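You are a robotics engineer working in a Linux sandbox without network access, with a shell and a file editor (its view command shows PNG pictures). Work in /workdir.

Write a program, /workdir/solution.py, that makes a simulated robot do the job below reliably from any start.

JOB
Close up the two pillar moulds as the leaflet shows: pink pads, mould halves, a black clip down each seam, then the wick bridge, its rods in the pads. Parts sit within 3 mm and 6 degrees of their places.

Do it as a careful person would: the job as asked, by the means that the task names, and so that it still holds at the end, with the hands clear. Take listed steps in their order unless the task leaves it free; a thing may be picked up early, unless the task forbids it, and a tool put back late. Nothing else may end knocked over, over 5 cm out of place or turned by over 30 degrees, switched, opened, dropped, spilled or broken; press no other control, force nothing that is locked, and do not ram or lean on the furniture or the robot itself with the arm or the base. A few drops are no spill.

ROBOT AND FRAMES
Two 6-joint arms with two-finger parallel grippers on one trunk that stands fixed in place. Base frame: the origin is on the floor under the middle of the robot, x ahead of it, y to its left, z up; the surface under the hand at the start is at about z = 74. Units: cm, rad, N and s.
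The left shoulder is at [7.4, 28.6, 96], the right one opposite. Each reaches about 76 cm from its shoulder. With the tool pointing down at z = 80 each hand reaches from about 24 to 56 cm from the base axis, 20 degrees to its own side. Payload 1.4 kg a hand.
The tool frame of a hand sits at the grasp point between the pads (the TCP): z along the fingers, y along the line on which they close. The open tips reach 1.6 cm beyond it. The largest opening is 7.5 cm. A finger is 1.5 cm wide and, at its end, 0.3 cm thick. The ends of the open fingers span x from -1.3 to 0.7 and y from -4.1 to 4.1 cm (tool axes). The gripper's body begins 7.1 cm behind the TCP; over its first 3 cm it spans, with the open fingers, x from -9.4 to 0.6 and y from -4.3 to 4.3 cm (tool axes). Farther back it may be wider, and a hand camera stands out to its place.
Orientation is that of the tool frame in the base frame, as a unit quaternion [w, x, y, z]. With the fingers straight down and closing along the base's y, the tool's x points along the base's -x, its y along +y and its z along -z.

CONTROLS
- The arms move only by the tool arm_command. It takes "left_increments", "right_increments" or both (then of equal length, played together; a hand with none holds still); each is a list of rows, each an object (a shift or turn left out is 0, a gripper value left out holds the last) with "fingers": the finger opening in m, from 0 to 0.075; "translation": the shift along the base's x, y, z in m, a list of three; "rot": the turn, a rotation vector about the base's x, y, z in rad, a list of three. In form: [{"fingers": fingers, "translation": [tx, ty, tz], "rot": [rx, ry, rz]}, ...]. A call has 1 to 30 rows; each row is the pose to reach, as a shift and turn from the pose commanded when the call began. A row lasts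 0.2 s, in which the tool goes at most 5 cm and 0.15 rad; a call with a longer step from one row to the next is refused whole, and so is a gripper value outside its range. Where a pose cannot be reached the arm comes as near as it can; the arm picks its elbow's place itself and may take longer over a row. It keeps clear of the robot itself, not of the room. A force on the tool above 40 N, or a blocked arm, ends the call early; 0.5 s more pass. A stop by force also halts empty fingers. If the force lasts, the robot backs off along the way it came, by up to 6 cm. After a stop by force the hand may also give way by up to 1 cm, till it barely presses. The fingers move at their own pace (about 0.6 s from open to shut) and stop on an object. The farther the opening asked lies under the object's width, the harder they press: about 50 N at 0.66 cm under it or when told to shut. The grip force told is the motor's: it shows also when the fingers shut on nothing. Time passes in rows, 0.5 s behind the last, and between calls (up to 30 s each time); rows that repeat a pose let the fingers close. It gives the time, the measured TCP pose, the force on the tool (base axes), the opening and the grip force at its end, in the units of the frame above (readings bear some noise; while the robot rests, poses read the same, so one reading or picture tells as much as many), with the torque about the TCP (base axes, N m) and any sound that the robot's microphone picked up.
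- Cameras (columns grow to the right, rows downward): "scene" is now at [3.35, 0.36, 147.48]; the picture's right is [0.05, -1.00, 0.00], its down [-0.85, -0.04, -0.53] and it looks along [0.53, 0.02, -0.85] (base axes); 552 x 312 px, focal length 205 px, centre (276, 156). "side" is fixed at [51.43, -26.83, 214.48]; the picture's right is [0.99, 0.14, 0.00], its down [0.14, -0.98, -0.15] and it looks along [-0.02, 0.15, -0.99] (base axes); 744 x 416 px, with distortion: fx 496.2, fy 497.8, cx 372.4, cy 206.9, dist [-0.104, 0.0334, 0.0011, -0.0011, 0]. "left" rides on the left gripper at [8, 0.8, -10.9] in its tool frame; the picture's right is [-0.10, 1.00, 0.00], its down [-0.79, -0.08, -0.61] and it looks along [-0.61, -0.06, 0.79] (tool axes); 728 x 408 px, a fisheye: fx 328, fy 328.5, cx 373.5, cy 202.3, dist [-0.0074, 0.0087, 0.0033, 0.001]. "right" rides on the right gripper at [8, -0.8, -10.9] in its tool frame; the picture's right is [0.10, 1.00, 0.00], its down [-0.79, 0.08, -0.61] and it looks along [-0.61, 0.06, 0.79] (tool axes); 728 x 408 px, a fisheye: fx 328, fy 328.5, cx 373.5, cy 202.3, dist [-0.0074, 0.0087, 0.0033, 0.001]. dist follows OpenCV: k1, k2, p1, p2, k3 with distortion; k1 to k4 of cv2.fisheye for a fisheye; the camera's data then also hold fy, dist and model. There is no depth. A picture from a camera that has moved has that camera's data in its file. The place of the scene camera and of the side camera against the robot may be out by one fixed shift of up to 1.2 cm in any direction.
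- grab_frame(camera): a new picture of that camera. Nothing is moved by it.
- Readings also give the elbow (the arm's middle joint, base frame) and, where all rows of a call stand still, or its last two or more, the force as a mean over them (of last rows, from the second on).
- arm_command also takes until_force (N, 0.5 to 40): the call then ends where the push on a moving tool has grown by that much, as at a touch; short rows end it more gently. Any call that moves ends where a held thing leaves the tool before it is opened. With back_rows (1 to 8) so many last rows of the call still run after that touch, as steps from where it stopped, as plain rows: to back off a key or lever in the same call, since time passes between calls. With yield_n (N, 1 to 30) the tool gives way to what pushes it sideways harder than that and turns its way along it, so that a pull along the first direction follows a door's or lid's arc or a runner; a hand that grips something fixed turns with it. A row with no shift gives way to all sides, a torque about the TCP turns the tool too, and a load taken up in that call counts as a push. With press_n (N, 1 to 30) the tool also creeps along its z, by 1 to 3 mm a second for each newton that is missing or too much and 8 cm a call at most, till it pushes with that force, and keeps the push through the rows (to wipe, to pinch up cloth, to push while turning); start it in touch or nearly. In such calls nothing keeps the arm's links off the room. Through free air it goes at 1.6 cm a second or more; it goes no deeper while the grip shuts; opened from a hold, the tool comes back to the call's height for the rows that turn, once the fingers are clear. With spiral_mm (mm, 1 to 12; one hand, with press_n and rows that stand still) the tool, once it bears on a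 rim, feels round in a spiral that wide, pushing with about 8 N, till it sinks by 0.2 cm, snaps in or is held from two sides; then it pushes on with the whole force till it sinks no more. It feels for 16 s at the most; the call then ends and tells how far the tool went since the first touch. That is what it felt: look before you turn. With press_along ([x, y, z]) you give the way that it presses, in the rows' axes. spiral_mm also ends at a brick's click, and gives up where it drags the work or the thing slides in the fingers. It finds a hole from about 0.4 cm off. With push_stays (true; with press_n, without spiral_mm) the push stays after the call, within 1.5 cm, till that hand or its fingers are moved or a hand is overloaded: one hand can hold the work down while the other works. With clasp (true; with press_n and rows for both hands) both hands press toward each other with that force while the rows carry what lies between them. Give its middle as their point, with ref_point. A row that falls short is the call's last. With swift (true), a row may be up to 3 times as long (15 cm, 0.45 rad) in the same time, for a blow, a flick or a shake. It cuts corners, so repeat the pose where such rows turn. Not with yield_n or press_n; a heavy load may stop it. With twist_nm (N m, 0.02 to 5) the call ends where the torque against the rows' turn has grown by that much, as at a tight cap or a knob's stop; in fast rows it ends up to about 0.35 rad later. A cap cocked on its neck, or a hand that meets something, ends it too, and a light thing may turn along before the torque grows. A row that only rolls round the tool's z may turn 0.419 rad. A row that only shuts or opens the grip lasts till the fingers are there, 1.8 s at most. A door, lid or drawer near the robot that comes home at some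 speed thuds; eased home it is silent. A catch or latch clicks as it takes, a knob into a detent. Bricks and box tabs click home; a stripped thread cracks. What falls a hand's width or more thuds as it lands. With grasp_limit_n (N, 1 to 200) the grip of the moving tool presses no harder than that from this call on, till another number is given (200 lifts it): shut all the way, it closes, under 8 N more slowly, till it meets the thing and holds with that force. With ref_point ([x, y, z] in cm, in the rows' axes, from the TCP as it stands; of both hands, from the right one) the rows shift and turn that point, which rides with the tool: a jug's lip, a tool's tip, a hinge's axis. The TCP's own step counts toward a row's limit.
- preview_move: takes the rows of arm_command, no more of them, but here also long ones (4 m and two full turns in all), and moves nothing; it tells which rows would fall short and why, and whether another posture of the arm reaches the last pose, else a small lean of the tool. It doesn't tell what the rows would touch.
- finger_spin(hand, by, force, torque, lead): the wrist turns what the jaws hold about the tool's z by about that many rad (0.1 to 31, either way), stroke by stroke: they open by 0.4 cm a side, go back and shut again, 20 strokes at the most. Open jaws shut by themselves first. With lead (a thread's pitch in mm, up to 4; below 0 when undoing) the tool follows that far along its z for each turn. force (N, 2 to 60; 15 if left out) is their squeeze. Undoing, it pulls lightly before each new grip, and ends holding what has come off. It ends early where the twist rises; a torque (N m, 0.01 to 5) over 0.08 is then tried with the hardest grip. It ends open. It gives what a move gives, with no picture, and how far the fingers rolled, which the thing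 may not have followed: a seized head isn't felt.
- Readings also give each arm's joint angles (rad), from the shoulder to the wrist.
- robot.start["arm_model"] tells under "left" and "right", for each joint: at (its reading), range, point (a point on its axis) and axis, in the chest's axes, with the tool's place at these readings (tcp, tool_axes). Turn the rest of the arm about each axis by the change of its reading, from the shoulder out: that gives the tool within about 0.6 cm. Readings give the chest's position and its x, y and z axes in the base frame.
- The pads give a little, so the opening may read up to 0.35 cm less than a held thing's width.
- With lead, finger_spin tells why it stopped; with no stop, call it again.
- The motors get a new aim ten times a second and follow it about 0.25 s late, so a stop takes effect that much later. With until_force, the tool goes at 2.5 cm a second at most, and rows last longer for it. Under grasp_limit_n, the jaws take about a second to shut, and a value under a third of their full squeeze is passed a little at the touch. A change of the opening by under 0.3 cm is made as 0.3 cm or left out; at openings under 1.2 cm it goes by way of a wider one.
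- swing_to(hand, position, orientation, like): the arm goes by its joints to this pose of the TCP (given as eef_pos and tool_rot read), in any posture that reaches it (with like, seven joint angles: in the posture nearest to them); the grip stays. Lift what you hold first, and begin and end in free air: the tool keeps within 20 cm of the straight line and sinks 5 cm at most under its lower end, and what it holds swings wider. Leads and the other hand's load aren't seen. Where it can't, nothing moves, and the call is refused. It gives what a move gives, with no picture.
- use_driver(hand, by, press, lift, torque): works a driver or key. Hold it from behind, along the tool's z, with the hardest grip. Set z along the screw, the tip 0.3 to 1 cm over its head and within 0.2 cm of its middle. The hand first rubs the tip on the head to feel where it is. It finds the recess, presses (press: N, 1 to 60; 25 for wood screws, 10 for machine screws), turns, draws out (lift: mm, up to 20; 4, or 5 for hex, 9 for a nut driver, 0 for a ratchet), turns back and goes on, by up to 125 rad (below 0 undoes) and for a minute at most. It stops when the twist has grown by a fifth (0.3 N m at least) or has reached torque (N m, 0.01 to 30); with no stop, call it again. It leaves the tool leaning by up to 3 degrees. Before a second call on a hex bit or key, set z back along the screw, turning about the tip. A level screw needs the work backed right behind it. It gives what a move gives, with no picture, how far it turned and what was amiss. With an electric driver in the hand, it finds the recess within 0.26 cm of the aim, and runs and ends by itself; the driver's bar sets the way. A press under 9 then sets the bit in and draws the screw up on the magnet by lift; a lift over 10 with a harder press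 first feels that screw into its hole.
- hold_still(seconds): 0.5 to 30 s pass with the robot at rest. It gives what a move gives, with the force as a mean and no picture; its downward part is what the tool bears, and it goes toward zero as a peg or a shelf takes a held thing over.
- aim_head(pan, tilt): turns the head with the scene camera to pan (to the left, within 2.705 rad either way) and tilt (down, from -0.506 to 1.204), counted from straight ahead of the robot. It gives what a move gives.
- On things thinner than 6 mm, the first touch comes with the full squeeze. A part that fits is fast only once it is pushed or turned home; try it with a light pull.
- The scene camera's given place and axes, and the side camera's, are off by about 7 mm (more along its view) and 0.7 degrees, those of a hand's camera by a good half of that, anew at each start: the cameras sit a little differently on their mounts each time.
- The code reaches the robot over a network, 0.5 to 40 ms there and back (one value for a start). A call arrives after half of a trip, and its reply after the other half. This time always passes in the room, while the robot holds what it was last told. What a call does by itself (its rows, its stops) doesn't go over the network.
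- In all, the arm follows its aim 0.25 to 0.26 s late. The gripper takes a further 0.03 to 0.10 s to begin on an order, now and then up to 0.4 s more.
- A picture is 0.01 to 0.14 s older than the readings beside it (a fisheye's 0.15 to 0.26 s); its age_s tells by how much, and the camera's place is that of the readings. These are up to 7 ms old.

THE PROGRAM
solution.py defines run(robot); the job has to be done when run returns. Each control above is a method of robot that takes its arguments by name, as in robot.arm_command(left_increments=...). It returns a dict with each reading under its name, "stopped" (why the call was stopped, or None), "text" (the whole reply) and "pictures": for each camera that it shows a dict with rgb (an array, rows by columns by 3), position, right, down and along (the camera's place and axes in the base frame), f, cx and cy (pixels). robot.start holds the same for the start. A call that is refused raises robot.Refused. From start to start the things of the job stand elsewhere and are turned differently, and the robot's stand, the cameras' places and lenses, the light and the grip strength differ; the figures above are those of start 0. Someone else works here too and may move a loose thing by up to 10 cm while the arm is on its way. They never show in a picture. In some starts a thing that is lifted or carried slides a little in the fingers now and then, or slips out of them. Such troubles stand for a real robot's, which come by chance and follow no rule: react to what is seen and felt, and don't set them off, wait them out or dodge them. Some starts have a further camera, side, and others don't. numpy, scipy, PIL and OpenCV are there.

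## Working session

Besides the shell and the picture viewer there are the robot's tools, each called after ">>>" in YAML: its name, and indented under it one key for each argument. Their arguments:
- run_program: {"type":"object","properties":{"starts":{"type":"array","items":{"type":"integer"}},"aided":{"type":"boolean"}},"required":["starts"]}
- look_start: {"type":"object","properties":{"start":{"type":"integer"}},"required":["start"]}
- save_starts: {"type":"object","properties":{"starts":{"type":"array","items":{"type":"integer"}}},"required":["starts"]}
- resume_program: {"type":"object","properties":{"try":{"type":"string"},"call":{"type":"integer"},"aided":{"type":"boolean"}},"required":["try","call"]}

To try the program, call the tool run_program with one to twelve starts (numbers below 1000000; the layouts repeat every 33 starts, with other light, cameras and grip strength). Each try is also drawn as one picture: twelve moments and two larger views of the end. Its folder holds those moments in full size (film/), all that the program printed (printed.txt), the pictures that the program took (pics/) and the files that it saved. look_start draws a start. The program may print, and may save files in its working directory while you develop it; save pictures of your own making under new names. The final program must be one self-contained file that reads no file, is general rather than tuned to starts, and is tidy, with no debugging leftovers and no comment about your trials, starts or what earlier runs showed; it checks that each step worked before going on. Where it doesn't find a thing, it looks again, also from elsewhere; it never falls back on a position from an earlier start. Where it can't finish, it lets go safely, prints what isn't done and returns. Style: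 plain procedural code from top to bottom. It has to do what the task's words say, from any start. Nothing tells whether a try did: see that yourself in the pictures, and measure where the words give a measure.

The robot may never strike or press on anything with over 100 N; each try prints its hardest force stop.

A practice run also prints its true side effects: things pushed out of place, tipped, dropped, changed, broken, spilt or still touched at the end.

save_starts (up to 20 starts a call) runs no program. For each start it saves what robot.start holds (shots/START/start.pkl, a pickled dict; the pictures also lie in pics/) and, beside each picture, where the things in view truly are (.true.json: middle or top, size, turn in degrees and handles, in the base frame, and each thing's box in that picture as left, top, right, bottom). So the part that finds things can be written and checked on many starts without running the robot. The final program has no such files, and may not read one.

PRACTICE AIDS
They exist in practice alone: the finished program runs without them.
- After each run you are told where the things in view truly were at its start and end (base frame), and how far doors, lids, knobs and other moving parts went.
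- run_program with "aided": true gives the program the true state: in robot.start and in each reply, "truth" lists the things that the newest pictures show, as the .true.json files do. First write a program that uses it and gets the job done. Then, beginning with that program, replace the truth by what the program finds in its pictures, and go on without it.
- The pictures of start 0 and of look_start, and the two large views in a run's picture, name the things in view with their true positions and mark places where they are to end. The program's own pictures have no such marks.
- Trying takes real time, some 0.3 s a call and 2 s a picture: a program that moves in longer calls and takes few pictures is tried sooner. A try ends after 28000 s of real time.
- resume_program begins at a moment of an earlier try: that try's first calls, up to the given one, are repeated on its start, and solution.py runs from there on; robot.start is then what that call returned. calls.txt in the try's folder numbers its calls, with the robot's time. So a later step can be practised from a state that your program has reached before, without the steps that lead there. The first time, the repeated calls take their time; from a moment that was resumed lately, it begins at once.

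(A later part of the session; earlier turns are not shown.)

```bash
cd /workdir; cat dev/src/6_*.py dev/src/7_*.py
```

```text
# ---------------------------------------------------------------- keeping track from picture to picture

UNREST, SEAT_PLAY = spread(0.02, 0.002, 0.01, 0.2), spread(0.07, 0.03, 0.7, 1.2)
STEADY_ERROR, POSTURE_ERROR = spread(1.0, 1.0, 3.0, 3.0), spread(0.6, 0.6, 1.6, 1.6)


def allow_for_motion(eye, joints):
    """A camera's error has a steady part, and a part that changes as the joints move."""
    kept = np.exp(-np.linalg.norm(joints - eye["joints"]) / 1.2 - 0.02)
    own, steady = rows_of([eye]), rows_of([eye["steady"]])
    mix = np.eye(len(WORLD["cov"]))
    mix[own, own], mix[own, steady] = kept, 1 - kept
    WORLD["cov"] = mix @ WORLD["cov"] @ mix.T
    loosen(eye, (1 - kept ** 2) * eye["unsteady"])
    eye["T"] = nudged(eye["T"], (1 - kept) * step_between(eye["T"], eye["steady"]["T"]))
    eye["joints"] = joints


def fit_all(view, shown, expected):
    """Fit the edges of the shown bodies together. Returns the covariance that results."""
    for reaches in ((12, 8, 5), (4, 3, 2)):
        marks = visible_marks(view, shown)
        cov = fine_fit(view, marks, WORLD["bodies"], expected, WORLD["cov"], reaches)
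    grade(view, marks, shown)
    return cov


def doubtful(body):
    return body["seen"] >= 12 and body["agrees"] < 0.5


def forget(thing):
    relocate(thing, place(thing), np.eye(6))
    thing.update(state="lost", seat=None, kind="unread clip" if thing["kind"] == "clip" else thing["kind"])


def find_nearby(view, thing):
    """Try to fit a loose thing that is not quite where it was thought to be. Tells whether that worked."""
    T, seen, agreed, kept = thing["T"], thing["seen"], thing["agrees"], WORLD["cov"].copy()
    flat = abs(on_support(thing["kind"], T)[2, 3] - T[2, 3]) < 0.2
    lever = T[:3, 3] - middle_of(thing)
    leeway = spread(0.6, 0.02, 0.1, 8, lever) if flat else spread(0.4, 0.4, 7, 4, lever)
    loosen(thing, leeway)
    rough_fit(view, visible_marks(view, [thing]), thing)
    try_pose(view, thing, thing["T"], leeway / 4)
    TRACE("nearby", thing["kind"], thing["number"], thing["state"], seen, round(agreed, 2), thing["seen"], round(thing["agrees"], 2), np.round(apart(T, thing["T"]), 2))
    if thing["seen"] > max(15, 0.6 * seen) and thing["agrees"] > max(0.65, agreed + 0.2):
        return True
    WORLD["cov"] = kept
    thing.update(T=T, seen=seen, agrees=agreed)
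    return False


def follow_slide(view, thing, slides):
    """See whether a held or just seated thing matches the picture clearly better when slid down this far."""
    T, grades = thing["T"], {name: thing[name] for name in ("seen", "agrees", "creases")}
    matches = [(match_of(thing) + 0.1, T, grades)]
    for slide in slides if grades["agrees"] < 0.92 else ():
        score, slid = try_pose(view, thing, pose(-slide * frame_of(thing)[2, :3]) @ thing["rest"], 6 * thing["play"])
        if thing["seen"] >= max(15, 0.7 * grades["seen"]):
            matches.append((score, slid, {name: thing[name] for name in grades}))
    score, slid, grades = max(matches, key=lambda match: match[0])
    thing.update(T=slid, **grades)
    if slid is not T:
        TRACE("slid", thing["kind"], round(matches[0][0] - 0.1, 2), round(score, 2), thing["seen"], (step_between(thing["rest"], slid) * np.repeat([10, 1 / DEG], 3)).round(1))
        thing["rest"] = slid


def track(view):
    """Bring all poses in line with a picture, and forget loose things that are plainly not where they were."""
    eye, expected = view["eye"], [body["T"] for body in WORLD["bodies"]]
    in_hand = [body for body in solids() if rides_on(body, eye)][-1:]
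    shown = [body for body in solids() if body["kind"] != "fingers" and body["state"] != "held"] + in_hand
    shown += [thing for thing in things("held") if thing["offered"] and not rides_on(thing, eye)]
    marks = visible_marks(view, shown)
    for body in [eye] + in_hand:
        rough_fit(view, marks, body)
    cov = fit_all(view, shown, expected)
    misfits = [body for body in shown if doubtful(body) and body["state"] != "fixed"]
    if misfits:
        sound = [body for body in shown if not any(body is misfit for misfit in misfits)]
        fit_all(view, sound, expected)
        for thing in (thing for thing in misfits if thing["state"] == "loose"):
            if find_nearby(view, thing):
                sound.append(thing)
            elif thing["agrees"] < 0.35 and in_plain_view(view, thing):
                TRACE("forget", thing["kind"], thing["number"])
                forget(thing)
            expected[thing["number"]] = thing["T"]
        cov = fit_all(view, sound, expected)
    WORLD["cov"] = cov
    for thing in things("held"):
        if rides_on(thing, eye):
            follow_slide(view, thing, (0, 0.3, 0.6, 0.9))


def unhidden(view, points, slack):
    """Which of these points the picture should show, if what lies this close before them doesn't count."""
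    points = apply(inverse(camera_of(view)), points)
    return in_picture(view, lens(view, points)) & (cast(view, unit(points))[0] > np.linalg.norm(points, axis=1) - slack)


def in_plain_view(view, thing):
    shape = shape_of(thing)
    corners = apply(place(thing), shape["corners"])
    near = view["eye"] is WORLD["eyes"]["scene"] or pixels_per_cm(view, middle_of(thing)) > 8
    return near and unhidden(view, corners, 2 * shape["radius"]).mean() > 0.5


def read_clip(view, clip):
    """Weigh which side of a clip has the slot: it shows as a stripe down the middle of that side."""
    probes = np.array([[-0.97, y, z] for z in np.linspace(1.4, 3.8, 7) for y in (-0.68, -0.15, 0.15, 0.68)])
    for side in range(4):
        points = apply(place(clip) @ pose(turn=Z * side * np.pi / 2), probes)
        pixels = project(view, points).reshape(-1, 4, 2)
        down = unit(pixels[0, 0] - pixels[-1, 0])
        width = abs((pixels[3, 3] - pixels[3, 0]) @ [down[1], -down[0]])
        rows = unhidden(view, points, 0.15).reshape(-1, 4).all(1)
        if width > 7 and rows.sum() >= 4 and np.linalg.norm(pixels[0, 0] - pixels[-1, 0]) > 8:
            light = np.log(sample(view["linear"], pixels[rows]).sum(2) + 0.003) / 2
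            stripe = np.median(light[:, [0, 3]].min(1) - light[:, 1:3].min(1))
            TRACE("stripe", clip["number"], side, round(width), round(float(stripe), 2))
            clip["slot"][side] += np.clip((stripe - 0.1) / 0.06, -1, 2) * min(1, width / 14)
    second, first = np.argsort(np.clip(clip["slot"], -1.5, 9))[-2:]
    if clip["slot"][first] - max(clip["slot"][second], -1.5) > 0.95:
        clip.update(kind="clip", T=clip["T"] @ pose(turn=Z * first * np.pi / 2))


def given_pose(picture):
    return pose_from_axes(*(picture[name] for name in ("position", "right", "down", "along")))


def take_in(camera, picture, joints):
    """Learn what a picture tells."""
    eye = WORLD["eyes"][camera]
    eye["reading"] = given_pose(picture) @ inverse(eye["mount"])
    allow_for_motion(eye, joints)
    for thing in things("loose"):
        loosen(thing, UNREST)
    for thing in things("held", "seated", "stored"):
        relocate(thing, frame_of(thing) @ thing["rest"], thing["play"], thing["parent"])
    view = make_view(picture, eye, eye["mount"])
    track(view)
    if search(view):
        track(view)
    for thing in things("loose"):
        if thing["kind"] == "unread clip" and thing["seen"] > 25 and thing["agrees"] > 0.65:
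            read_clip(view, thing)
    return view


def look(camera):
    picture = WORLD["robot"].grab_frame(camera=camera)["pictures"][camera]
    return take_in(camera, picture, WORLD["joints"][camera])
# ---------------------------------------------------------------- moving the arms

PINCH = np.array([0.2, 0.0, 1.0])     # the middle of the fingers' hold, in tool axes
CARRY_LEVEL = TABLE + 13.5
PARKED = {hand: np.array([0.8 * side, -0.25, 1.9, 1.2, 0, 0]) for hand, side in SIDE.items()}
WIND_UP = np.array([0.012, -0.018, -0.016, 0.032, 0.028, 0.018])
GRIPPER_CORNERS = np.array([[x, side * y, z] for side in (-1, 1) for x, y, z in (
    (0.7, 1.5, 1.6), (-0.3, 1.5, 1.6), (-9.4, 4.7, -6.6), (1.0, 6.0, -6.6), (8.7, 2.2, -9.8), (10.2, 2.2, -11.7))])


class Setback(Exception):
    """A step did not work; the part is to be looked for and tried again."""


def note(reply):
    """Keep the readings of a reply."""
    for hand, arm in WORLD["arms"].items():
        turn = Rotation.from_quat(np.roll(reply[hand + "_tool_rot"], -1)).as_rotvec()
        arm["eye"]["reading"] = pose(reply[hand + "_eef_pos"], turn)
        arm["fingers"]["opening"] = max(reply[hand + "_gripper_width"], 0)
        arm["force"] = np.array(reply[hand + "_wrist_force"])
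        WORLD["joints"][hand] = np.array(reply[hand + "_joint angles"])
    WORLD["joints"]["scene"] = np.array(reply["head pan, tilt"])


def finger_pose(hand):
    return place(WORLD["arms"][hand]["fingers"])


def held_by(hand):
    return next((thing for thing in things("held") if thing["parent"] is WORLD["arms"][hand]["fingers"]), None)


def as_read(hand, poses):
    """What the arm reads when its fingers truly have these poses."""
    arm = WORLD["arms"][hand]
    return poses @ inverse(arm["eye"]["T"] @ arm["fingers"]["T"])


def play(hand, commands, opening=None):
    """Command these poses, one a row."""
    arm = WORLD["arms"][hand]
    for first in range(0, len(commands), 22):
        chunk = commands[first:first + 22]
        steps = [step_between(arm["command"], T) for T in chunk]
        grip = {} if opening is None else {"fingers": float(opening) / 100}
        rows = [{"translation": (step[:3] / 100).tolist(), "rot": step[3:].tolist(), **grip} for step in steps]
        reply = WORLD["robot"].arm_command(**{hand + "_increments": rows})
        note(reply)
        arm["command"] = arm["eye"]["reading"] if reply["stopped"] else chunk[-1]
        if reply["stopped"]:
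            raise Setback(reply["stopped"])


def rows_along(hand, nodes, speed=4.0):
    """Rows that lead from the present command through these commands, beginning and ending gently."""
    nodes = [WORLD["arms"][hand]["command"]] + list(nodes)
    steps = np.array([step_between(a, b) for a, b in zip(nodes, nodes[1:])])
    lengths = np.maximum(np.linalg.norm(steps[:, :3], axis=1) / speed, np.linalg.norm(steps[:, 3:], axis=1) / 0.135)
    ends = np.r_[0, np.cumsum(lengths + 1e-6)]
    count = int(np.ceil(ends[-1])) + 2
    pace = np.minimum(np.minimum(np.arange(count), np.arange(count)[::-1]) + 1, 3)
    marks = np.interp(np.cumsum(pace) / pace.sum() * ends[-1], ends, np.arange(len(nodes))) - 1e-9
    return [nudged(nodes[int(mark)], steps[int(mark)] * (mark % 1)) for mark in marks]


def command_for(hand, goal):
    """The command that should take the fingers to a pose close by, the arm trailing it as it does now."""
    return nudged(WORLD["arms"][hand]["command"], step_between(finger_pose(hand), goal))


def glide(hand, goal, speed=1.0):
    rows = rows_along(hand, [command_for(hand, goal)], speed)
    play(hand, rows + rows[-1:])


def steer(hand, goal):
    """Come down on a pose close by, every joint arriving from the same side each time, so that its slack repeats."""
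    joints = solve_arm(hand, command_for(hand, within_reach(hand, goal)))[0]
    way = [tool_pose(hand, np.clip(joints + share * WIND_UP, JOINT_LOW, JOINT_HIGH)) for share in (1, 0.6, 0.3, 0.1, 0, 0)]
    play(hand, rows_along(hand, way[:1], 2.0) + way)


def set_fingers(hand, opening):
    play(hand, [WORLD["arms"][hand]["command"]] * 3, opening)


def lowest_point(hand, T):
    """The height of the lowest point of the gripper and its load, with the fingers at this pose."""
    thing = held_by(hand)
    load = apply(thing["T"], shape_of(thing)["corners"]) if thing else np.zeros((0, 3))
    return apply(T, np.r_[GRIPPER_CORNERS, load])[:, 2].min()


def within_reach(hand, T):
    """This pose of the fingers, leaned about the foot of their load no more than the arm needs."""
    thing = held_by(hand)
    pivot = apply(T, thing["T"][:3, 3] if thing else PINCH)
    axis = unit(np.cross(apply(T, -WRIST_TO_TCP) - SHOULDER[hand], Z))
    leans = sorted(np.arange(-30, 70, 2), key=abs)
    leaned = np.array([turned_about(T, pivot, axis * lean * DEG) for lean in leans])
    best = leaned[np.minimum(solve_arm(hand, as_read(hand, leaned))[1], 0).argmax()]
    return raised(best, max(0, lowest_point(hand, T) - lowest_point(hand, best)))


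def way_out(T):
    """The direction in which open fingers at this pose leave a part: upward, but within their own plane."""
    return unit(Z - T[2, 1] * T[:3, 1] - abs(T[2, 1]) * 3 * T[:3, 2])


def way_up(hand, T):
    """Poses of the fingers from T straight up to where all is clear of the things on the table."""
    height = max(0, CARRY_LEVEL - lowest_point(hand, T))
    return [within_reach(hand, raised(T, lift)) for lift in np.linspace(0, height, 1 + int(np.ceil(height / 1.5)))]


def travel(hand, goal, opening=None):
    """Take the fingers up, across and down to a pose."""
    arm = WORLD["arms"][hand]
    up, down = way_up(hand, finger_pose(hand)), way_up(hand, goal)[::-1]
    ends = np.clip(solve_arm(hand, as_read(hand, np.array([up[-1], down[0]])))[0], JOINT_LOW, JOINT_HIGH)
    error = inverse(as_read(hand, np.eye(4)))
    across = [way_up(hand, tool_pose(hand, joints) @ error)[-1] for joints in np.linspace(*ends, 14)[1:-1]]
    rows = rows_along(hand, as_read(hand, np.array(up[1:] + across + down)))
    play(hand, rows + rows[-1:], opening)
    distance, angle = apart(arm["command"], arm["eye"]["reading"])
    if distance > 1.8 or angle > 3 * DEG:
        TRACE("resync", distance, angle)
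        arm["command"] = arm["eye"]["reading"]


def park(hand):
    """Take an arm out of the other's way and out of the head's view."""
    goal = tool_pose(hand, PARKED[hand])
    if apart(WORLD["arms"][hand]["eye"]["reading"], goal)[0] > 4:
        travel(hand, goal @ inverse(as_read(hand, np.eye(4))))
```

```bash
cd /workdir; cat dev/src/8_*.py
```

```text
# ---------------------------------------------------------------- choosing grips

DOWN = pose(turn=Y * np.pi)
USUAL_TILTS = range(-28, 77, 4)
ODD = 4.0     # the cost of a way of doing things that is only a last resort
STRAIGHT_LIFT = {"pad": 2.0, "half": 3.0, "clip": 5.5, "bridge": 2.5}


def wall_hold(sides, tilt):
    """How deep and how far along to pinch a mould's wall, so that the tilted fingers clear the walls beside it."""
    outline = np.concatenate([np.linspace(FINGER[i, [edge, 0]], FINGER[i + 1, [edge, 0]], 40)
                              for edge in (1, 2) for i in (1, 2, 3)]) - PINCH[::2]
    along, down = (outline @ pose(turn=Y * tilt * DEG)[:3:2, :3:2]).T
    for depth in np.arange(1.3, -0.3, -0.05):
        sunk = along[down > -depth]
        if np.ptp(sunk) < 2 * APOTHEM[sides] * np.tan(np.pi / sides) - 0.55:
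            break
    return depth, -(sunk.min() + sunk.max()) / 2


def grip_pose(point, face, tilt, along=0.0, skew=0.0):
    """The fingers closing on this point, across the direction face; angles are in degrees."""
    return (pose(point, Z * (face - 90) * DEG) @ DOWN @ pose(X * along, X * skew * DEG)
            @ pose(turn=-Y * tilt * DEG) @ pose(-PINCH))


def family(kind):
    return kind.split()[-1].rstrip("46")


def grip_width(kind, grip):
    shape = SHAPES[kind]
    return WALL if family(kind) == "half" else np.ptp(shape["quads"][shape["colours"] != UNMODELLED] @ grip[:3, 1])


def grips_at(kind, tilt):
    """The fingers' poses in a part's frame at this tilt, each with a cost for holding less surely."""
    sides, usual = 6 if kind.endswith("6") else 4, tilt in USUAL_TILTS
    corners = np.arange(sides) * 360 / sides
    faces = corners + 180 / sides
    if family(kind) == "pad":
        point, along = Z * (2.05 if usual else 1.25), usual * max(0, tilt - 30) / 35
        return ([(grip_pose(point, face, tilt, along), 0) for face in faces]
                + [(grip_pose(point - Z * 0.3, corner, tilt), ODD) for corner in corners])
    if family(kind) == "clip":
        return [(grip_pose(Z * 3.3, face, tilt), ODD * (face % 90 > 0)) for face in range(0, 360, 45)]
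    if family(kind) == "half" and abs(tilt) < 80:
        depth, along = wall_hold(sides, tilt)
        point = [APOTHEM[sides] + WALL / 2, 0, HALF_HEIGHT - depth]
        return [(pose(turn=Z * face * DEG) @ grip_pose(point, flip, tilt, along), 3 * max(0, 0.8 - depth) ** 2)
                for face in faces[:sides // 2] for flip in (0, 180)]
    if kind == "bridge" and usual:
        return [(grip_pose(Z * (ROD_LENGTH + 0.62), face, tilt, along, skew), abs(along) / 20 + cost)
                for along in (-6, -3, 0, 3, 6, 8.5) for face in (90, 270)
                for skew, cost in ((0, 0), (-39, ODD), (39, ODD), (-90, ODD), (90, ODD))]
    return []


@functools.lru_cache(maxsize=None)
def grip_table(kind, odd_ones):
    """The usual grips on a part; the odd ones are for parts that stand far off or have fallen over."""
    rows = [(grip, tilt, cost, grip_width(kind, grip))
            for tilt in [*USUAL_TILTS, *range(88, 181, 12), *range(-40, -180, -12)] for grip, cost in grips_at(kind, tilt)
            if odd_ones or (tilt in USUAL_TILTS and cost < ODD)]
    return dict(zip(("pose", "tilt", "cost", "width"), map(np.array, zip(*rows))))


def gripper_gaps(poses, points, widths):
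    """For each pose of the fingers, opened a little beyond a width, the gripper's distance from these points."""
    if not len(points) or not len(poses):
        return np.full(len(poses), 10.0)
    x, y, z = ((points - poses[:, None, :3, 3]) @ poses[:, :3, :3]).transpose(2, 0, 1)
    y, half = abs(y), np.reshape(widths, (-1, 1)) / 2
    back, front, thick = (np.interp(z, FINGER[:, 0], FINGER[:, column]) for column in (1, 2, 3))
    fingers = (back - x, x - front, half - y, y - half - 0.6 - thick, -7.1 - z, z - 1.6)
    body = (-9.4 - x, x - 1.0, y - np.maximum(4.7, half + 3.2), -26 - z, z + 6.6)
    camera = (-x, x - 10.2, y - 2.2, -13.3 - z, z + 9.8, 0.785 * x + 0.62 * z - 0.75)
    return np.min([functools.reduce(np.maximum, sides).min(1) for sides in (fingers, body, camera)], 0)


def obstacles(near, but=None):
    """Points on everything round this place, except on one thing."""
    clouds = [apply(place(body), CLOUDS[body["kind"]]) for body in solids()
              if body is not but and body["kind"] in CLOUDS and body["state"] != "held"]
    points = np.concatenate(clouds + [WORLD["clutter"]])
    return points[np.linalg.norm(points - near, axis=1) < 28]


def crowding(thing, T, grips, wanted):
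    """For each wanted grip on a thing at this pose, the cost of coming close to the table and to other things."""
    poses = T @ grips["pose"]
    heights = poses[:, 2, :3] @ GRIPPER_CORNERS.T + poses[:, 2, 3:] - TABLE
    usable = wanted & (heights[:, :4].min(1) > -0.3) & (heights[:, 4:].min(1) > 0.4)
    gaps = np.full(len(poses), -1.0)
    gaps[usable] = np.minimum(gripper_gaps(poses[usable], obstacles(T[:3, 3], thing), grips["width"][usable]),
                              heights[usable, 4:].min(1) - 0.4)
    return np.where(gaps < -0.2, np.inf, 2 * np.clip(1 - gaps / 1.5, 0, 2) ** 2)


def strain(places, grips, lift):
    """For each place of a thing, each hand and each grip, the cost of the arm being near its limits there or above."""
    poses = np.asarray(places)[:, None] @ grips["pose"]
    room = np.stack([np.minimum(*(solve_arm(hand, as_read(hand, raised(poses, height)))[1] for height in (0, lift)))
                     for hand in SIDE], 1)
    return np.where(room < 0.0, np.inf, 2.5 * np.clip(1 - room / 0.12, 0, 1) ** 2)


def effort(thing, T, grips, lift):
    """For each hand and grip, the cost of holding a thing at this pose."""
    costs = strain([T], grips, lift)[0]
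    return costs + crowding(thing, T, grips, np.isfinite(costs).any(0))


def sharing(places, grips):
    """Costs that keep each hand to its own end of the bridge, so that both can hold it at these places."""
    along = grips["pose"][:, 0, :3] @ GRIPPER_CORNERS.T + grips["pose"][:, 0, 3:]
    end = (along.min(1) > 1.5).astype(float) - (along.max(1) < -1.5)
    leftward = np.asarray(places)[:, 1, 0, None, None] * np.array(list(SIDE.values()))[:, None] * end
    return np.where(leftward > 0.7, 0, np.inf)


def spare_places(thing, stances):
    """Poses on free parts of the table, each with a cost for how close other things are."""
    spots, shape = WORLD["free table"], shape_of(thing)
    points = np.concatenate([apply(place(body), CLOUDS[body["kind"]][::3]) for body in WORLD["bodies"]
                             if body is not thing and body["kind"] in CLOUDS])
    gaps = np.linalg.norm(spots[:, None, :2] - points[:, :2], axis=2).min(1) - min(shape["half size"][0], 9)
    free = np.flatnonzero(gaps > 2)
    turns = [on_support(thing["kind"], pose(turn=Z * yaw * DEG) @ stance @ pose(-shape["middle"]), 0)
             for stance, _ in stances for yaw in range(0, 360, 20)]
    pairs = np.random.default_rng(0).permutation(len(free) * len(turns))[:2500]
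    spot, turn = free[pairs // len(turns)], pairs % len(turns)
    places = np.array(turns)[turn]
    places[:, :3, 3] += spots[spot]
    return places, np.clip(1 - gaps[spot] / 7, 0, 1)


def taking_costs(thing, odd_ones):
    """The grips to choose from, and the cost for each hand of taking the thing so. A present hold is the first grip."""
    grips = grip_table(thing["kind"], odd_ones)
    if thing["state"] != "held":
        return grips, grips["cost"] + effort(thing, place(thing), grips, 3.6 if thing["state"] == "stored" else 1.0)
    hold = {"pose": inverse(thing["rest"]), "tilt": 0, "cost": 0, "width": thing["width"]}
    grips = {name: np.r_[[hold[name]], column] for name, column in grips.items()}
    costs = np.full((2, len(grips["cost"])), np.inf)
    if thing["offered"]:
        costs = grips["cost"] + effort(thing, place(thing), grips, 1.0) + sharing([place(thing)], grips)[0]
    holder = [held_by(hand) is thing for hand in SIDE]
    costs[holder] = np.where(np.arange(costs.shape[1]) == 0, 0, np.inf)
    return grips, costs


def seating_costs(thing, seats, grips):
    """The cost for each seat, hand and grip. A clip may be let go a little short of home."""
    lift = STRAIGHT_LIFT[family(thing["kind"])]
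    costs = np.array([effort(thing, T, grips, lift) for T in seats])
    if family(thing["kind"]) == "clip":
        costs = np.minimum(costs, [ODD + effort(thing, raised(T, 1.8), grips, lift - 1.8) for T in seats])
    return costs + grips["cost"] + ((grips["tilt"] - 5) / 25) ** 2


def spare_place_plans(thing, seats, grips, taking, seating):
    """Plans that first take the thing to a spare place. The bridge can't stand there: the other hand takes it over."""
    hand_over = thing["kind"] == "bridge"
    stances = STANCES[thing["kind"]][:None if thing["fell"] and not hand_over else 1]
    places, tight = spare_places(thing, stances)
    taking = taking + np.minimum(grips["tilt"] ** 2, 60 ** 2) / 50 ** 2
    if len(stances) > 1:
        seating = np.minimum(seating, np.where(abs(grips["tilt"] - 14) < 43, 3 * ODD + grips["cost"], np.inf))
    detour = 1.2 + tight + sum(np.linalg.norm(places[:, :3, 3] - T[:3, 3], axis=1) for T in (place(thing), seats[0])) / 100
    useful = np.flatnonzero(np.isfinite(taking).any(0) | np.isfinite(seating).any(0))
    grips, taking, seating = pick_rows(grips, useful), taking[:, useful], seating[:, useful]
    there = strain(places, grips, 4.0) + (sharing(places, grips) if hand_over else 0)
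    plans = []
    for index in np.argsort(detour + (there + taking).min((1, 2)) + (there + seating).min((1, 2)))[:45:3]:
        here = there[index] + crowding(thing, places[index], grips, np.isfinite(there[index]).any(0))
        onward = (here + seating).min(1)
        total = detour[index] + here + taking + (onward[::-1, None] if hand_over else onward.min())
        side, grip = np.unravel_index(total.argmin(), total.shape)
        plans.append((total.min(), side, useful[grip], None, places[index]))
    return plans


def plan_move(thing, seats):
    """Choose a hand, a grip, and the number of a seat, or else a spare place from which a seat can be reached."""
    for odd_ones in (False, True):
        grips, taking = taking_costs(thing, odd_ones)
        seating = seating_costs(thing, seats, grips)
        direct = taking + seating + (1000 if thing["kind"] == "unread clip" or thing["grip anew"] else 0)
        number, side, grip = np.unravel_index(direct.argmin(), direct.shape)
        plans = [(direct.min(), side, grip, number, None)]
        if direct.min() > taking.min() + seating.min() + 1.5:
            plans += spare_place_plans(thing, seats, grips, taking, seating.min(0))
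        cost, side, grip, number, spare = min(plans, key=lambda plan: plan[0])
        if cost < 2 * ODD:
            break
    TRACE("plan", thing["kind"], thing["state"], list(SIDE)[side], "tilt", grips["tilt"][grip], "extra", round(grips["cost"][grip], 1), "cost", round(cost, 2), "direct", round(direct.min(), 2), "pick", round(taking.min(), 2), "seat", round(seating.min(), 2), None if spare is None else spare[:2, 3].round())
    if cost >= 1000:
        raise Setback("no grip reaches it")
    return list(SIDE)[side], grips["pose"][grip], number, spare


# The parts in the leaflet's order, each with its kind and its seat on the base. The rear is the base's +y side.
MOULD_TOP = LEDGE + HALF_HEIGHT + CLIP_CAP
SEATS = {
    "six-sided pad": ("pad6", pose([SOCKET_X[6], 0, PLATE_TOP])),
    "square pad": ("pad4", pose([SOCKET_X[4], 0, PLATE_TOP])),
    "rear six-sided half": ("half6", pose([SOCKET_X[6], 0, LEDGE])),
    "rear square half": ("half4", pose([SOCKET_X[4], 0, LEDGE])),
    "front six-sided half": ("half6", pose([SOCKET_X[6], 0, LEDGE], Z * np.pi)),
    "front square half": ("half4", pose([SOCKET_X[4], 0, LEDGE], Z * np.pi)),
    "six-sided mould's inner clip": ("clip", pose([SOCKET_X[6] + CLIP_OUT, 0, MOULD_TOP - CLIP_HEIGHT])),
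    "square mould's inner clip": ("clip", pose([SOCKET_X[4] - CLIP_OUT, 0, MOULD_TOP - CLIP_HEIGHT], Z * np.pi)),
    "six-sided mould's outer clip": ("clip", pose([SOCKET_X[6] - CLIP_OUT, 0, MOULD_TOP - CLIP_HEIGHT], Z * np.pi)),
    "square mould's outer clip": ("clip", pose([SOCKET_X[4] + CLIP_OUT, 0, MOULD_TOP - CLIP_HEIGHT])),
    "wick bridge": ("bridge", pose(Z * (MOULD_TOP - ROD_LENGTH)))}


def alike_seats(kind, seat):
    """The seat in all the turns in which the part is the same."""
    count = {"pad6": 6, "pad4": 4, "bridge": 2}.get(kind, 1)
    return [seat @ pose(turn=Z * 2 * np.pi * turn / count) for turn in range(count)]
```

```bash
cd /workdir; cat dev/src/9_*.py; cat dev/tail.py dev/build.py
```

```text
# ---------------------------------------------------------------- finding the parts

def set_up(robot):
    WORLD.clear()
    WORLD.update(robot=robot, bodies=[], cov=np.zeros((0, 0)), eyes={}, arms={}, joints={}, missing=0)
    for camera in ("scene", *SIDE):
        steady, unsteady = (STEADY_ERROR, POSTURE_ERROR) if camera in SIDE else (STEADY_ERROR / 3, POSTURE_ERROR / 50)
        eye = add_body("eye", np.eye(4), unsteady, steady=add_body("error", np.eye(4), 0 * steady),
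                       unsteady=unsteady, mount=np.eye(4), white=np.log(np.float32([165, 150, 130])))
        both = rows_of([eye["steady"], eye])
        WORLD["cov"][np.ix_(both, both)] += np.tile(steady, (2, 2))
        WORLD["eyes"][camera] = eye
        if camera in SIDE:
            WORLD["arms"][camera] = {"eye": eye, "fingers": add_body("fingers", np.eye(4), spread(0.35, 0.35, 0.3, 0.3), eye)}
    note(robot.start)
    for camera, eye in WORLD["eyes"].items():
        eye["joints"] = WORLD["joints"][camera]
        if camera in SIDE:
            WORLD["arms"][camera]["command"] = eye["reading"]
            eye["mount"] = inverse(eye["reading"]) @ given_pose(robot.start["pictures"][camera])
    WORLD["stand"] = add_body("robot stand", np.eye(4), spread(0.1, 0.1, 0.1, 0.1))
    kinds = ["base", "block"] + [kind.replace("clip", "unread clip") for kind, _ in SEATS.values()]
    WORLD["base"], block, *_, bridge = [add_body(kind, np.eye(4), np.eye(6), state="lost") for kind in kinds]
    attach(bridge, pose(Z * BRIDGE_IN_BLOCK), spread(0.1, 0.03, 1.5, 1), block, "stored")


def chart_table(view):
    """From the head's picture, note where the table is bare, and where other things may stand on it."""
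    a, b, light = view["tint"]
    bare = (abs(a) < 0.06) & (abs(b) < 0.045) & (light > -0.5)
    known = cv2.dilate((expected_colours(view) < UNMODELLED).astype(np.uint8), np.ones((5, 5)))
    grid = np.stack(np.meshgrid(np.arange(20.0, 100), np.arange(-80.0, 80), [TABLE], indexing="ij"), -1)[:, :, 0]
    table = sample(cv2.medianBlur((bare | known).astype(np.uint8), 5), project(view, grid), cv2.INTER_NEAREST)
    _, labels, stats, _ = cv2.connectedComponentsWithStats(cv2.morphologyEx(table, cv2.MORPH_OPEN, np.ones((5, 5))))
    table = labels == 1 + stats[1:, 4].argmax()
    inside = cv2.distanceTransform(table.astype(np.uint8), cv2.DIST_L2, 3)
    WORLD["free table"] = grid[3::3, ::3][inside[3::3, ::3] > 7]
    beyond = cv2.distanceTransform(1 - cv2.morphologyEx(table.astype(np.uint8), cv2.MORPH_CLOSE, np.ones((13, 13))), cv2.DIST_L2, 3)
    behind = (beyond > 1) & (beyond < 14) & (np.cumsum(table, 0) > 15)
    WORLD["clutter"] = (grid + Z * (1 + 1.9 * beyond[..., None]))[:, ::2][behind[:, ::2]]


def survey():
    """Look over the whole table with the head, the arms being out of the way."""
    for hand in SIDE:
        park(hand)
    for pan in (0.0, 0.45, -0.45):
        note(WORLD["robot"].aim_head(pan=pan, tilt=1.0))
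        view = look("scene")
        if pan == 0:
            chart_table(view)
        if not things("lost"):
            break


def use(hand):
    """Clear the table for this hand."""
    for other in SIDE:
        if other != hand and not (held_by(other) and held_by(other)["offered"]):
            park(other)


def peer_at(point, facing=None):
    """Bring a hand's camera close to a point, if possible on the side that faces this way."""
    poses = np.array([pose(point, Z * heading * DEG) @ pose(turn=-Y * tilt * DEG) @ DOWN @ pose(turn=Z * roll * DEG) @ pose([aside, 0, -ahead])
                      for heading in range(-90, 91, 30) for tilt in (0, 25, 50, 70) for roll in range(-120, 121, 30)
                      for aside, ahead in ((4, 14), (14, 12), (20, 6), (10, 20))])
    poses = poses[(poses[:, 2, :3] @ GRIPPER_CORNERS.T).min(1) + poses[:, 2, 3] > CARRY_LEVEL - 1]
    poses = poses[gripper_gaps(poses, obstacles(point), 4) > 2]
    choices = []
    for hand in SIDE:
        sight = (poses @ WORLD["eyes"][hand]["mount"])[:, :3, 3] - point
        worth = (0.3 + unit(sight) @ (Z if facing is None else facing)) / np.linalg.norm(sight, axis=1)
        worth[solve_arm(hand, as_read(hand, poses))[1] < 0.03] = -1
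        choices.append((worth.max(), hand, poses[worth.argmax()]))
    worth, hand, T = max(choices, key=lambda choice: choice[0])
    if worth > 0:
        use(hand)
        travel(hand, T, None if held_by(hand) else 7.5)
        look(hand)


def find(kind):
    """The parts of this kind that are yet to be seated. If none is known, look for one with the hands' cameras."""
    spots = [(22, -30), (22, 0), (22, 30), (45, 35), (45, 0), (45, -35)]
    while True:
        known = [thing for thing in solids() if thing["kind"].endswith(kind) and thing["seat"] is None]
        if known:
            return known
        if not spots:
            WORLD["missing"] = -1
            raise Setback(f"no {family(kind)} is to be seen")
        peer_at(np.r_[spots.pop(), TABLE])


def choose_part(name):
    """The part for this seat: one that has been begun with, else the nearest."""
    kind, seat = SEATS[name]
    seat = place(WORLD["base"]) @ seat
    thing = min(find(kind), key=lambda part: (not part["begun"], apart(place(part), seat)[0]))
    thing["begun"] = True
    if thing["kind"] == "unread clip":
        peer_at(middle_of(thing), -(place(thing) @ pose(turn=Z * thing["slot"].argmax() * np.pi / 2))[:3, 0])
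    if thing["state"] == "lost":
        raise Setback("something has been moved")
    return thing


# ---------------------------------------------------------------- picking up and putting down
# A target is a pose that counts from a body, or the mean of several such poses.

def target_pose(target):
    poses = [place(body) @ T for body, T in target]
    return nudged(poses[0], np.mean([step_between(poses[0], T) for T in poses], 0))


def fingers_for(hand, T):
    """The fingers' pose that brings what they hold, or else themselves, to this pose."""
    return T @ inverse(held_by(hand)["T"]) if held_by(hand) else T


def check_hold(hand):
    """Make sure that the load of this hand is still between its fingers."""
    thing = held_by(hand)
    if thing and WORLD["arms"][hand]["fingers"]["opening"] < 0.4 * thing["width"]:
        thing["fell"] = True
        forget(thing)
        raise Setback("the part slipped out of the fingers")


def watch(hand, target):
    """Look with a hand, and make sure that its load is still in it and its target still there."""
    before = target_pose(target)
    check_hold(hand)
    look(hand)
    distance, angle = apart(before, target_pose(target))
    if distance > 2 or angle > 10 * DEG or any(rides_on(body, lost) for body, _ in target for lost in things("lost")):
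        raise Setback("something has been moved")


def home_in(hand, target, offset, allowed):
    """Steer by the hand's camera till the load, or else the fingers, is at this offset from the target."""
    for attempt in range(6):
        steer(hand, fingers_for(hand, pose(offset) @ target_pose(target)))
        watch(hand, target)
        goal = within_reach(hand, fingers_for(hand, pose(offset) @ target_pose(target)))
        load = inverse(fingers_for(hand, np.eye(4)))
        miss = step_between(finger_pose(hand) @ load, goal @ load)
        TRACE("  miss", np.round(offset, 1), (miss[:3] * 10).round(1), (miss[3:] / DEG).round(1))
        if max(np.hypot(*miss[:2]), abs(miss[2]) / 3, np.linalg.norm(miss[3:]) * 2.5) < allowed * (1 + attempt / 4):
            break
    if np.linalg.norm(miss[:3]) > 1.5:
        raise Setback("the arm doesn't get there")


def withdraw(hand, width, distance=3.5):
    """Open the fingers and draw them off a part."""
    ease_off(hand)
    set_fingers(hand, min(width + 1.1, 7.5))
    T = finger_pose(hand)
    glide(hand, within_reach(hand, pose(way_out(T) * distance) @ T))


def pick_up(hand, thing, grip):
    """Grip a part, which the other hand may be holding out, and lift it a little."""
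    fingers, width, target = WORLD["arms"][hand]["fingers"], grip_width(thing["kind"], grip), [(thing, grip)]
    out, givers = way_out(target_pose(target)), [other for other in SIDE if held_by(other)]
    use(hand)
    travel(hand, pose(out * 5.5) @ target_pose(target), min(width + 2.0, 7.5))
    watch(hand, target)
    home_in(hand, target, out * 2.6, 0.3)
    home_in(hand, target, out * 0, 0.15)
    # The closing fingers square the part up between them; only a miss in their own plane stays.
    miss = step_between(np.eye(4), inverse(target_pose(target)) @ finger_pose(hand))
    in_hand = inverse(grip @ nudged(np.eye(4), miss * [1, 0, 1, 0, 1, 0]))
    set_fingers(hand, 0)
    TRACE("closed", fingers["opening"])
    if not 0.4 * width < fingers["opening"] < width + 0.7:
        withdraw(hand, max(width, fingers["opening"]))
        if thing["state"] == "loose":
            forget(thing)
        raise Setback("the fingers missed the part")
    attach(thing, finger_pose(hand) @ in_hand, spread(0.08, 0.08, 1.3, 1.3, in_hand[:3, 3] - PINCH), fingers, "held")
    thing.update({"width": width, "offered": False, "grip anew": False})
    for giver in givers:
        withdraw(giver, width + 1)
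        park(giver)
    glide(hand, within_reach(hand, raised(finger_pose(hand), 4.0)))
    watch(hand, [(WORLD["stand"], np.eye(4))])


def press(hand, command, wiggle=0.0):
    """Go slowly to a command, then circle this widely round it. The arm gives, so a command beyond a stop is a push."""
    turns = np.arange(1, 19) * np.pi / 3
    circling = [pose(wiggle * np.sin(turn / 6) * np.array([np.cos(turn), np.sin(turn), 0])) @ command for turn in turns]
    play(hand, rows_along(hand, [command], 0.4) + (circling if wiggle else []) + [command])


def ease_off(hand):
    """Stop pushing, and stay put."""
    play(hand, rows_along(hand, [WORLD["arms"][hand]["eye"]["reading"]], 1.0))


def put_down(hand, spare):
    """Stand the held part on a spare place; the bridge is only held out there."""
    thing, target = held_by(hand), [(WORLD["stand"], spare)]
    travel(hand, fingers_for(hand, raised(spare, 3)))
    watch(hand, target)
    home_in(hand, target, Z * 0.7, 0.35)
    if thing["kind"] == "bridge":
        thing.update({"offered": True, "grip anew": False})
        return
    drop = place(thing)[2, 3] - on_support(thing["kind"], place(thing))[2, 3]
    press(hand, raised(WORLD["arms"][hand]["command"], -drop - 0.3))
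    set_loose(thing, nudged(spare, step_between(spare, place(thing)) * [1, 1, 0, 0, 0, 1]), spread(0.3, 0.03, 0.1, 3))
    withdraw(hand, thing["width"] + 0.5)
    look(hand)


# ---------------------------------------------------------------- seating

# For each sort of part, the stops on the way to its seat: offset from the seat and the miss allowed there.
APPROACH = {"pad": [((0, 0, 2.0), 0.25), ((0, 0, 1.0), 0.08)],
            "half": [((0, 0.7, 2.6), 0.3), ((0, 0.15, 1.2), 0.1)],
            "clip": [((0, 0, 5.0), 0.3), ((0, 0, 4.45), 0.05)],
            "bridge": [((0, 0, 9.8), 0.5), ((0, 0, 5.0), 0.5), ((0, 0, 2.3), 0.15)]}
# How far over its seat a part that misses comes to rest, and how far aside it is then tried.
ENTRY = {"pad": (0.6, 0.12), "half": (0.8, 0.12), "clip": (4.0, 0.09), "bridge": (1.5, 0.5)}


def push_down(hand, target, command, wiggle=0.0):
    """Press to this command. Returns how far the held part then is above and beside its target."""
    press(hand, command, wiggle)
    check_hold(hand)
    look(hand)
    miss = step_between(target_pose(target), place(held_by(hand)))
    TRACE("pressed", wiggle, (miss[:3] * 10).round(1), (miss[3:] / DEG).round(1), WORLD["arms"][hand]["force"])
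    return miss[2], np.hypot(*miss[:2])


def enter_seat(hand, target):
    """Steer the held part over its seat and ease it in. Only a light push is used: a mould tips over readily."""
    sort, axes = family(held_by(hand)["kind"]), target_pose(target)[:3, :3]
    stops, (entry, dither) = APPROACH[sort], ENTRY[sort]
    travel(hand, fingers_for(hand, pose(axes @ stops[0][0] * [3, 3, 1] + 2 * Z) @ target_pose(target)))
    watch(hand, target)
    across = unit(finger_pose(hand)[:3, 1] * [1, 1, 0])
    for attempt, (ahead, aside) in enumerate(((0, 0), (1, 0), (-1, 0), (0, 0.7), (0, -0.7), (2, 0), (-2, 0))):
        shift = dither * (ahead * np.cross(across, Z) + aside * across)
        for offset, allowed in stops[-1 if attempt else 0:]:
            home_in(hand, target, axes @ offset + shift, allowed)
        hover = WORLD["arms"][hand]["command"]
        if sort == "half":
            shift = shift - 0.15 * axes[:, 1]
        home = command_for(hand, fingers_for(hand, pose(shift) @ target_pose(target)))
        if sort == "half":
            press(hand, raised(home, 1.15))
        for depth, wiggle in ((0.9, 0), (1.2, 0 if sort == "clip" else 0.4)):
            above, beside = push_down(hand, target, raised(home, entry - depth), wiggle)
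            if above < entry - 0.35 and beside < 0.6:
                return True
        press(hand, hover)
    return False


def push_home(hand, target):
    """Push a part that has entered its seat down as far as the fingers can follow it."""
    thing, short = held_by(hand), 0
    if thing["kind"] == "clip":
        heights = np.arange(0, 2.5, 0.2)
        poses = np.array([fingers_for(hand, raised(target_pose(target), height)) for height in heights])
        short = heights[np.argmax(gripper_gaps(poses, obstacles(poses[0, :3, 3]), thing["width"]) > 0.15)]
    if thing["kind"] == "bridge":
        home_in(hand, target, Z * 0.5, 0.1)
    above = step_between(target_pose(target), place(thing))[2]
    home = command_for(hand, fingers_for(hand, raised(target_pose(target), short)))
    for depth in (0.25, 0.7):
        if above > short + 0.2:
            above, _ = push_down(hand, target, raised(home, -depth))


def check_seat(hand, thing, name, seat):
    """Make sure, from the hand that has just let go of it, that a part sits in its place."""
    top = shape_of(thing)["middle"] * [1, 1, 2]
    attach(thing, place(WORLD["base"]) @ seat, spread(0.15, 0.1, 1.5, 2, -top), WORLD["base"], "seated")
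    follow_slide(look(hand), thing, (0, -0.4, -0.8, -1.2, -1.6))
    distance, angle = apart(seat @ pose(top), thing["T"] @ pose(top))
    TRACE("seated", thing["kind"], (step_between(seat @ pose(top), thing["T"] @ pose(top)) * np.repeat([10, 1 / DEG], 3)).round(1), thing["seen"], round(thing["agrees"], 2))
    if thing["seen"] >= 12 and thing["agrees"] < 0.35:
        thing["fell"] = True
        forget(thing)
        raise Setback(f"the {name} is not in its seat")
    if distance > (0.22 if thing["kind"] == "bridge" else 0.35) or angle > 6 * DEG:
        set_loose(thing, place(thing), spread(0.3, 0.3, 2, 2, -top))
        raise Setback(f"the {name} doesn't sit right")
    attach(thing, place(WORLD["base"]) @ seat, SEAT_PLAY, WORLD["base"], "seated")
    thing["seat"] = name


def seat_part(hand, name, seat):
    thing, target = held_by(hand), [(WORLD["base"], seat)]
    if thing["kind"] == "clip":
        target = [(half, inverse(half["rest"]) @ seat) for half in things("seated")
                  if family(half["kind"]) == "half" and apart(half["rest"], seat)[0] < 7.5]
    if not enter_seat(hand, target):
        thing["grip anew"] = True
        raise Setback(f"the {name} doesn't go in")
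    push_home(hand, target)
    set_loose(thing, place(thing), spread(0.3, 0.3, 2, 2))
    withdraw(hand, thing["width"], 7.0 if thing["kind"] == "bridge" else 3.5)
    check_seat(hand, thing, name, seat)


# ---------------------------------------------------------------- the job

def work_on(name):
    """Take the next step towards filling this seat."""
    for hand in SIDE:
        check_hold(hand)
    if len(things("lost")) > WORLD["missing"]:
        survey()
    WORLD["missing"] = len(things("lost"))
    base, seats = find("base")[0], alike_seats(*SEATS[name])
    thing = things("held")[0] if things("held") else choose_part(name)
    hand, grip, number, spare = plan_move(thing, [place(base) @ seat for seat in seats])
    if held_by(hand) is not thing:
        pick_up(hand, thing, grip)
    elif spare is None:
        seat_part(hand, name, seats[number])
    else:
        put_down(hand, spare)


def is_filled(name):
    return any(thing["seat"] == name for thing in WORLD["bodies"])


def run(robot):
    set_up(robot)
    for name in SEATS:
        for _ in range(16):
            try:
                TRACE("JOB", name)
                work_on(name)
            except (Setback, robot.Refused) as trouble:
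                TRACE("SETBACK", trouble)
            if is_filled(name):
                break
        else:
            break
    for hand in SIDE:
        park(hand)
    TRACE(look("scene") and "")
    undone = [name for name in SEATS if not is_filled(name)]
    print("Not done: " + ", ".join(undone) if undone else "Both moulds are closed up.")


# ================= development tail
import pickle, traceback, base64, zlib
np.set_printoptions(suppress=True, linewidth=200, precision=2)
DEV = {"n": 0, "clock": 0, "log": None, "truth": None, "pic": 0}
def TRACE(*a):
    if DEV["log"] is None: DEV["log"] = open("trace.txt", "w")
    print(f"[{DEV['n']} p{DEV['pic']-1} t{DEV['clock']:.0f}]", *a, file=DEV["log"], flush=True)
def state_bytes():
    return pickle.dumps({k: v for k, v in WORLD.items() if k != "robot"})
class Spy:
    def __init__(self, robot):
        self.robot, self.start, self.Refused, self.out = robot, robot.start, robot.Refused, open("calls.pkl", "wb")
    def __getattr__(self, name):
        def call(**kw):
            state = state_bytes() if name == "grab_frame" else None
            r = getattr(self.robot, name)(**kw)
            DEV["n"] += 1; DEV["clock"] = r.get("clock", DEV["clock"]); DEV["pic"] += name == "grab_frame"
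            text = r.get("text", ""); extra = (text.split("clock:")[0] + " ".join(text.split("head pan")[-1].split("\n")[1:])).strip()
            if name != "grab_frame" and (r.get("stopped") or extra): TRACE("REPLY", r.get("stopped"), extra[:300])
            pickle.dump({"n": DEV["n"], "name": name, "kw": kw, "state": state, "reply": {k: v for k, v in r.items() if k != "pictures" or name == "grab_frame"}}, self.out); self.out.flush()
            return {k: v for k, v in r.items() if k != "truth"}
        return call
real_run = run
def run(robot):
    t = time.process_time()
    try:
        if "RESUME" in globals():
            WORLD.update(pickle.loads(zlib.decompress(base64.b64decode(RESUME))), robot=Spy(robot))
            resumed()
        else:
            real_run(Spy(robot))
    except Exception:
        TRACE(traceback.format_exc()); print(traceback.format_exc()[-400:])
    TRACE("END cpu", time.process_time() - t)
"""build.py [final] | [resume RUN PIC script]  -> /workdir/solution.py"""
import sys,glob,re,pickle,base64,zlib
src=''.join(open(f).read().rstrip('\n')+'\n\n\n' for f in sorted(glob.glob('/workdir/dev/src/*.py'))).rstrip('\n')+'\n'
def calls(run):
    f=open(glob.glob(f'/workdir/runs/{run}/calls.pkl')[0],'rb')
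    while True:
        try: yield pickle.load(f)
        except Exception: return
if sys.argv[1:2]==['final']:
    src=re.sub(r'^ *TRACE\(.*\n','',src,flags=re.M)
else:
    src+=open('/workdir/dev/tail.py').read()
    if sys.argv[1:2]==['resume']:
        pics=[c for c in calls(sys.argv[2]) if c['state']]; c=pics[int(sys.argv[3])]
        src+='RESUME=%r\n'%base64.b64encode(zlib.compress(c['state']))+open(sys.argv[4]).read()
        print('resume at call',c['n']-1)
compile(src,'s','exec'); open('/workdir/solution.py','w').write(src); print(src.count('\n'),'lines')
```

```bash
cd /workdir; python dev/build.py; ls runs | tail -5; df -h /workdir | tail -1; du -sh runs
```

```text
1656 lines
010_start31
010_start32
010_start5
010_start8
010_start9
/dev/vda        252G  5.0G   77G   7% /
3.2G	runs
```

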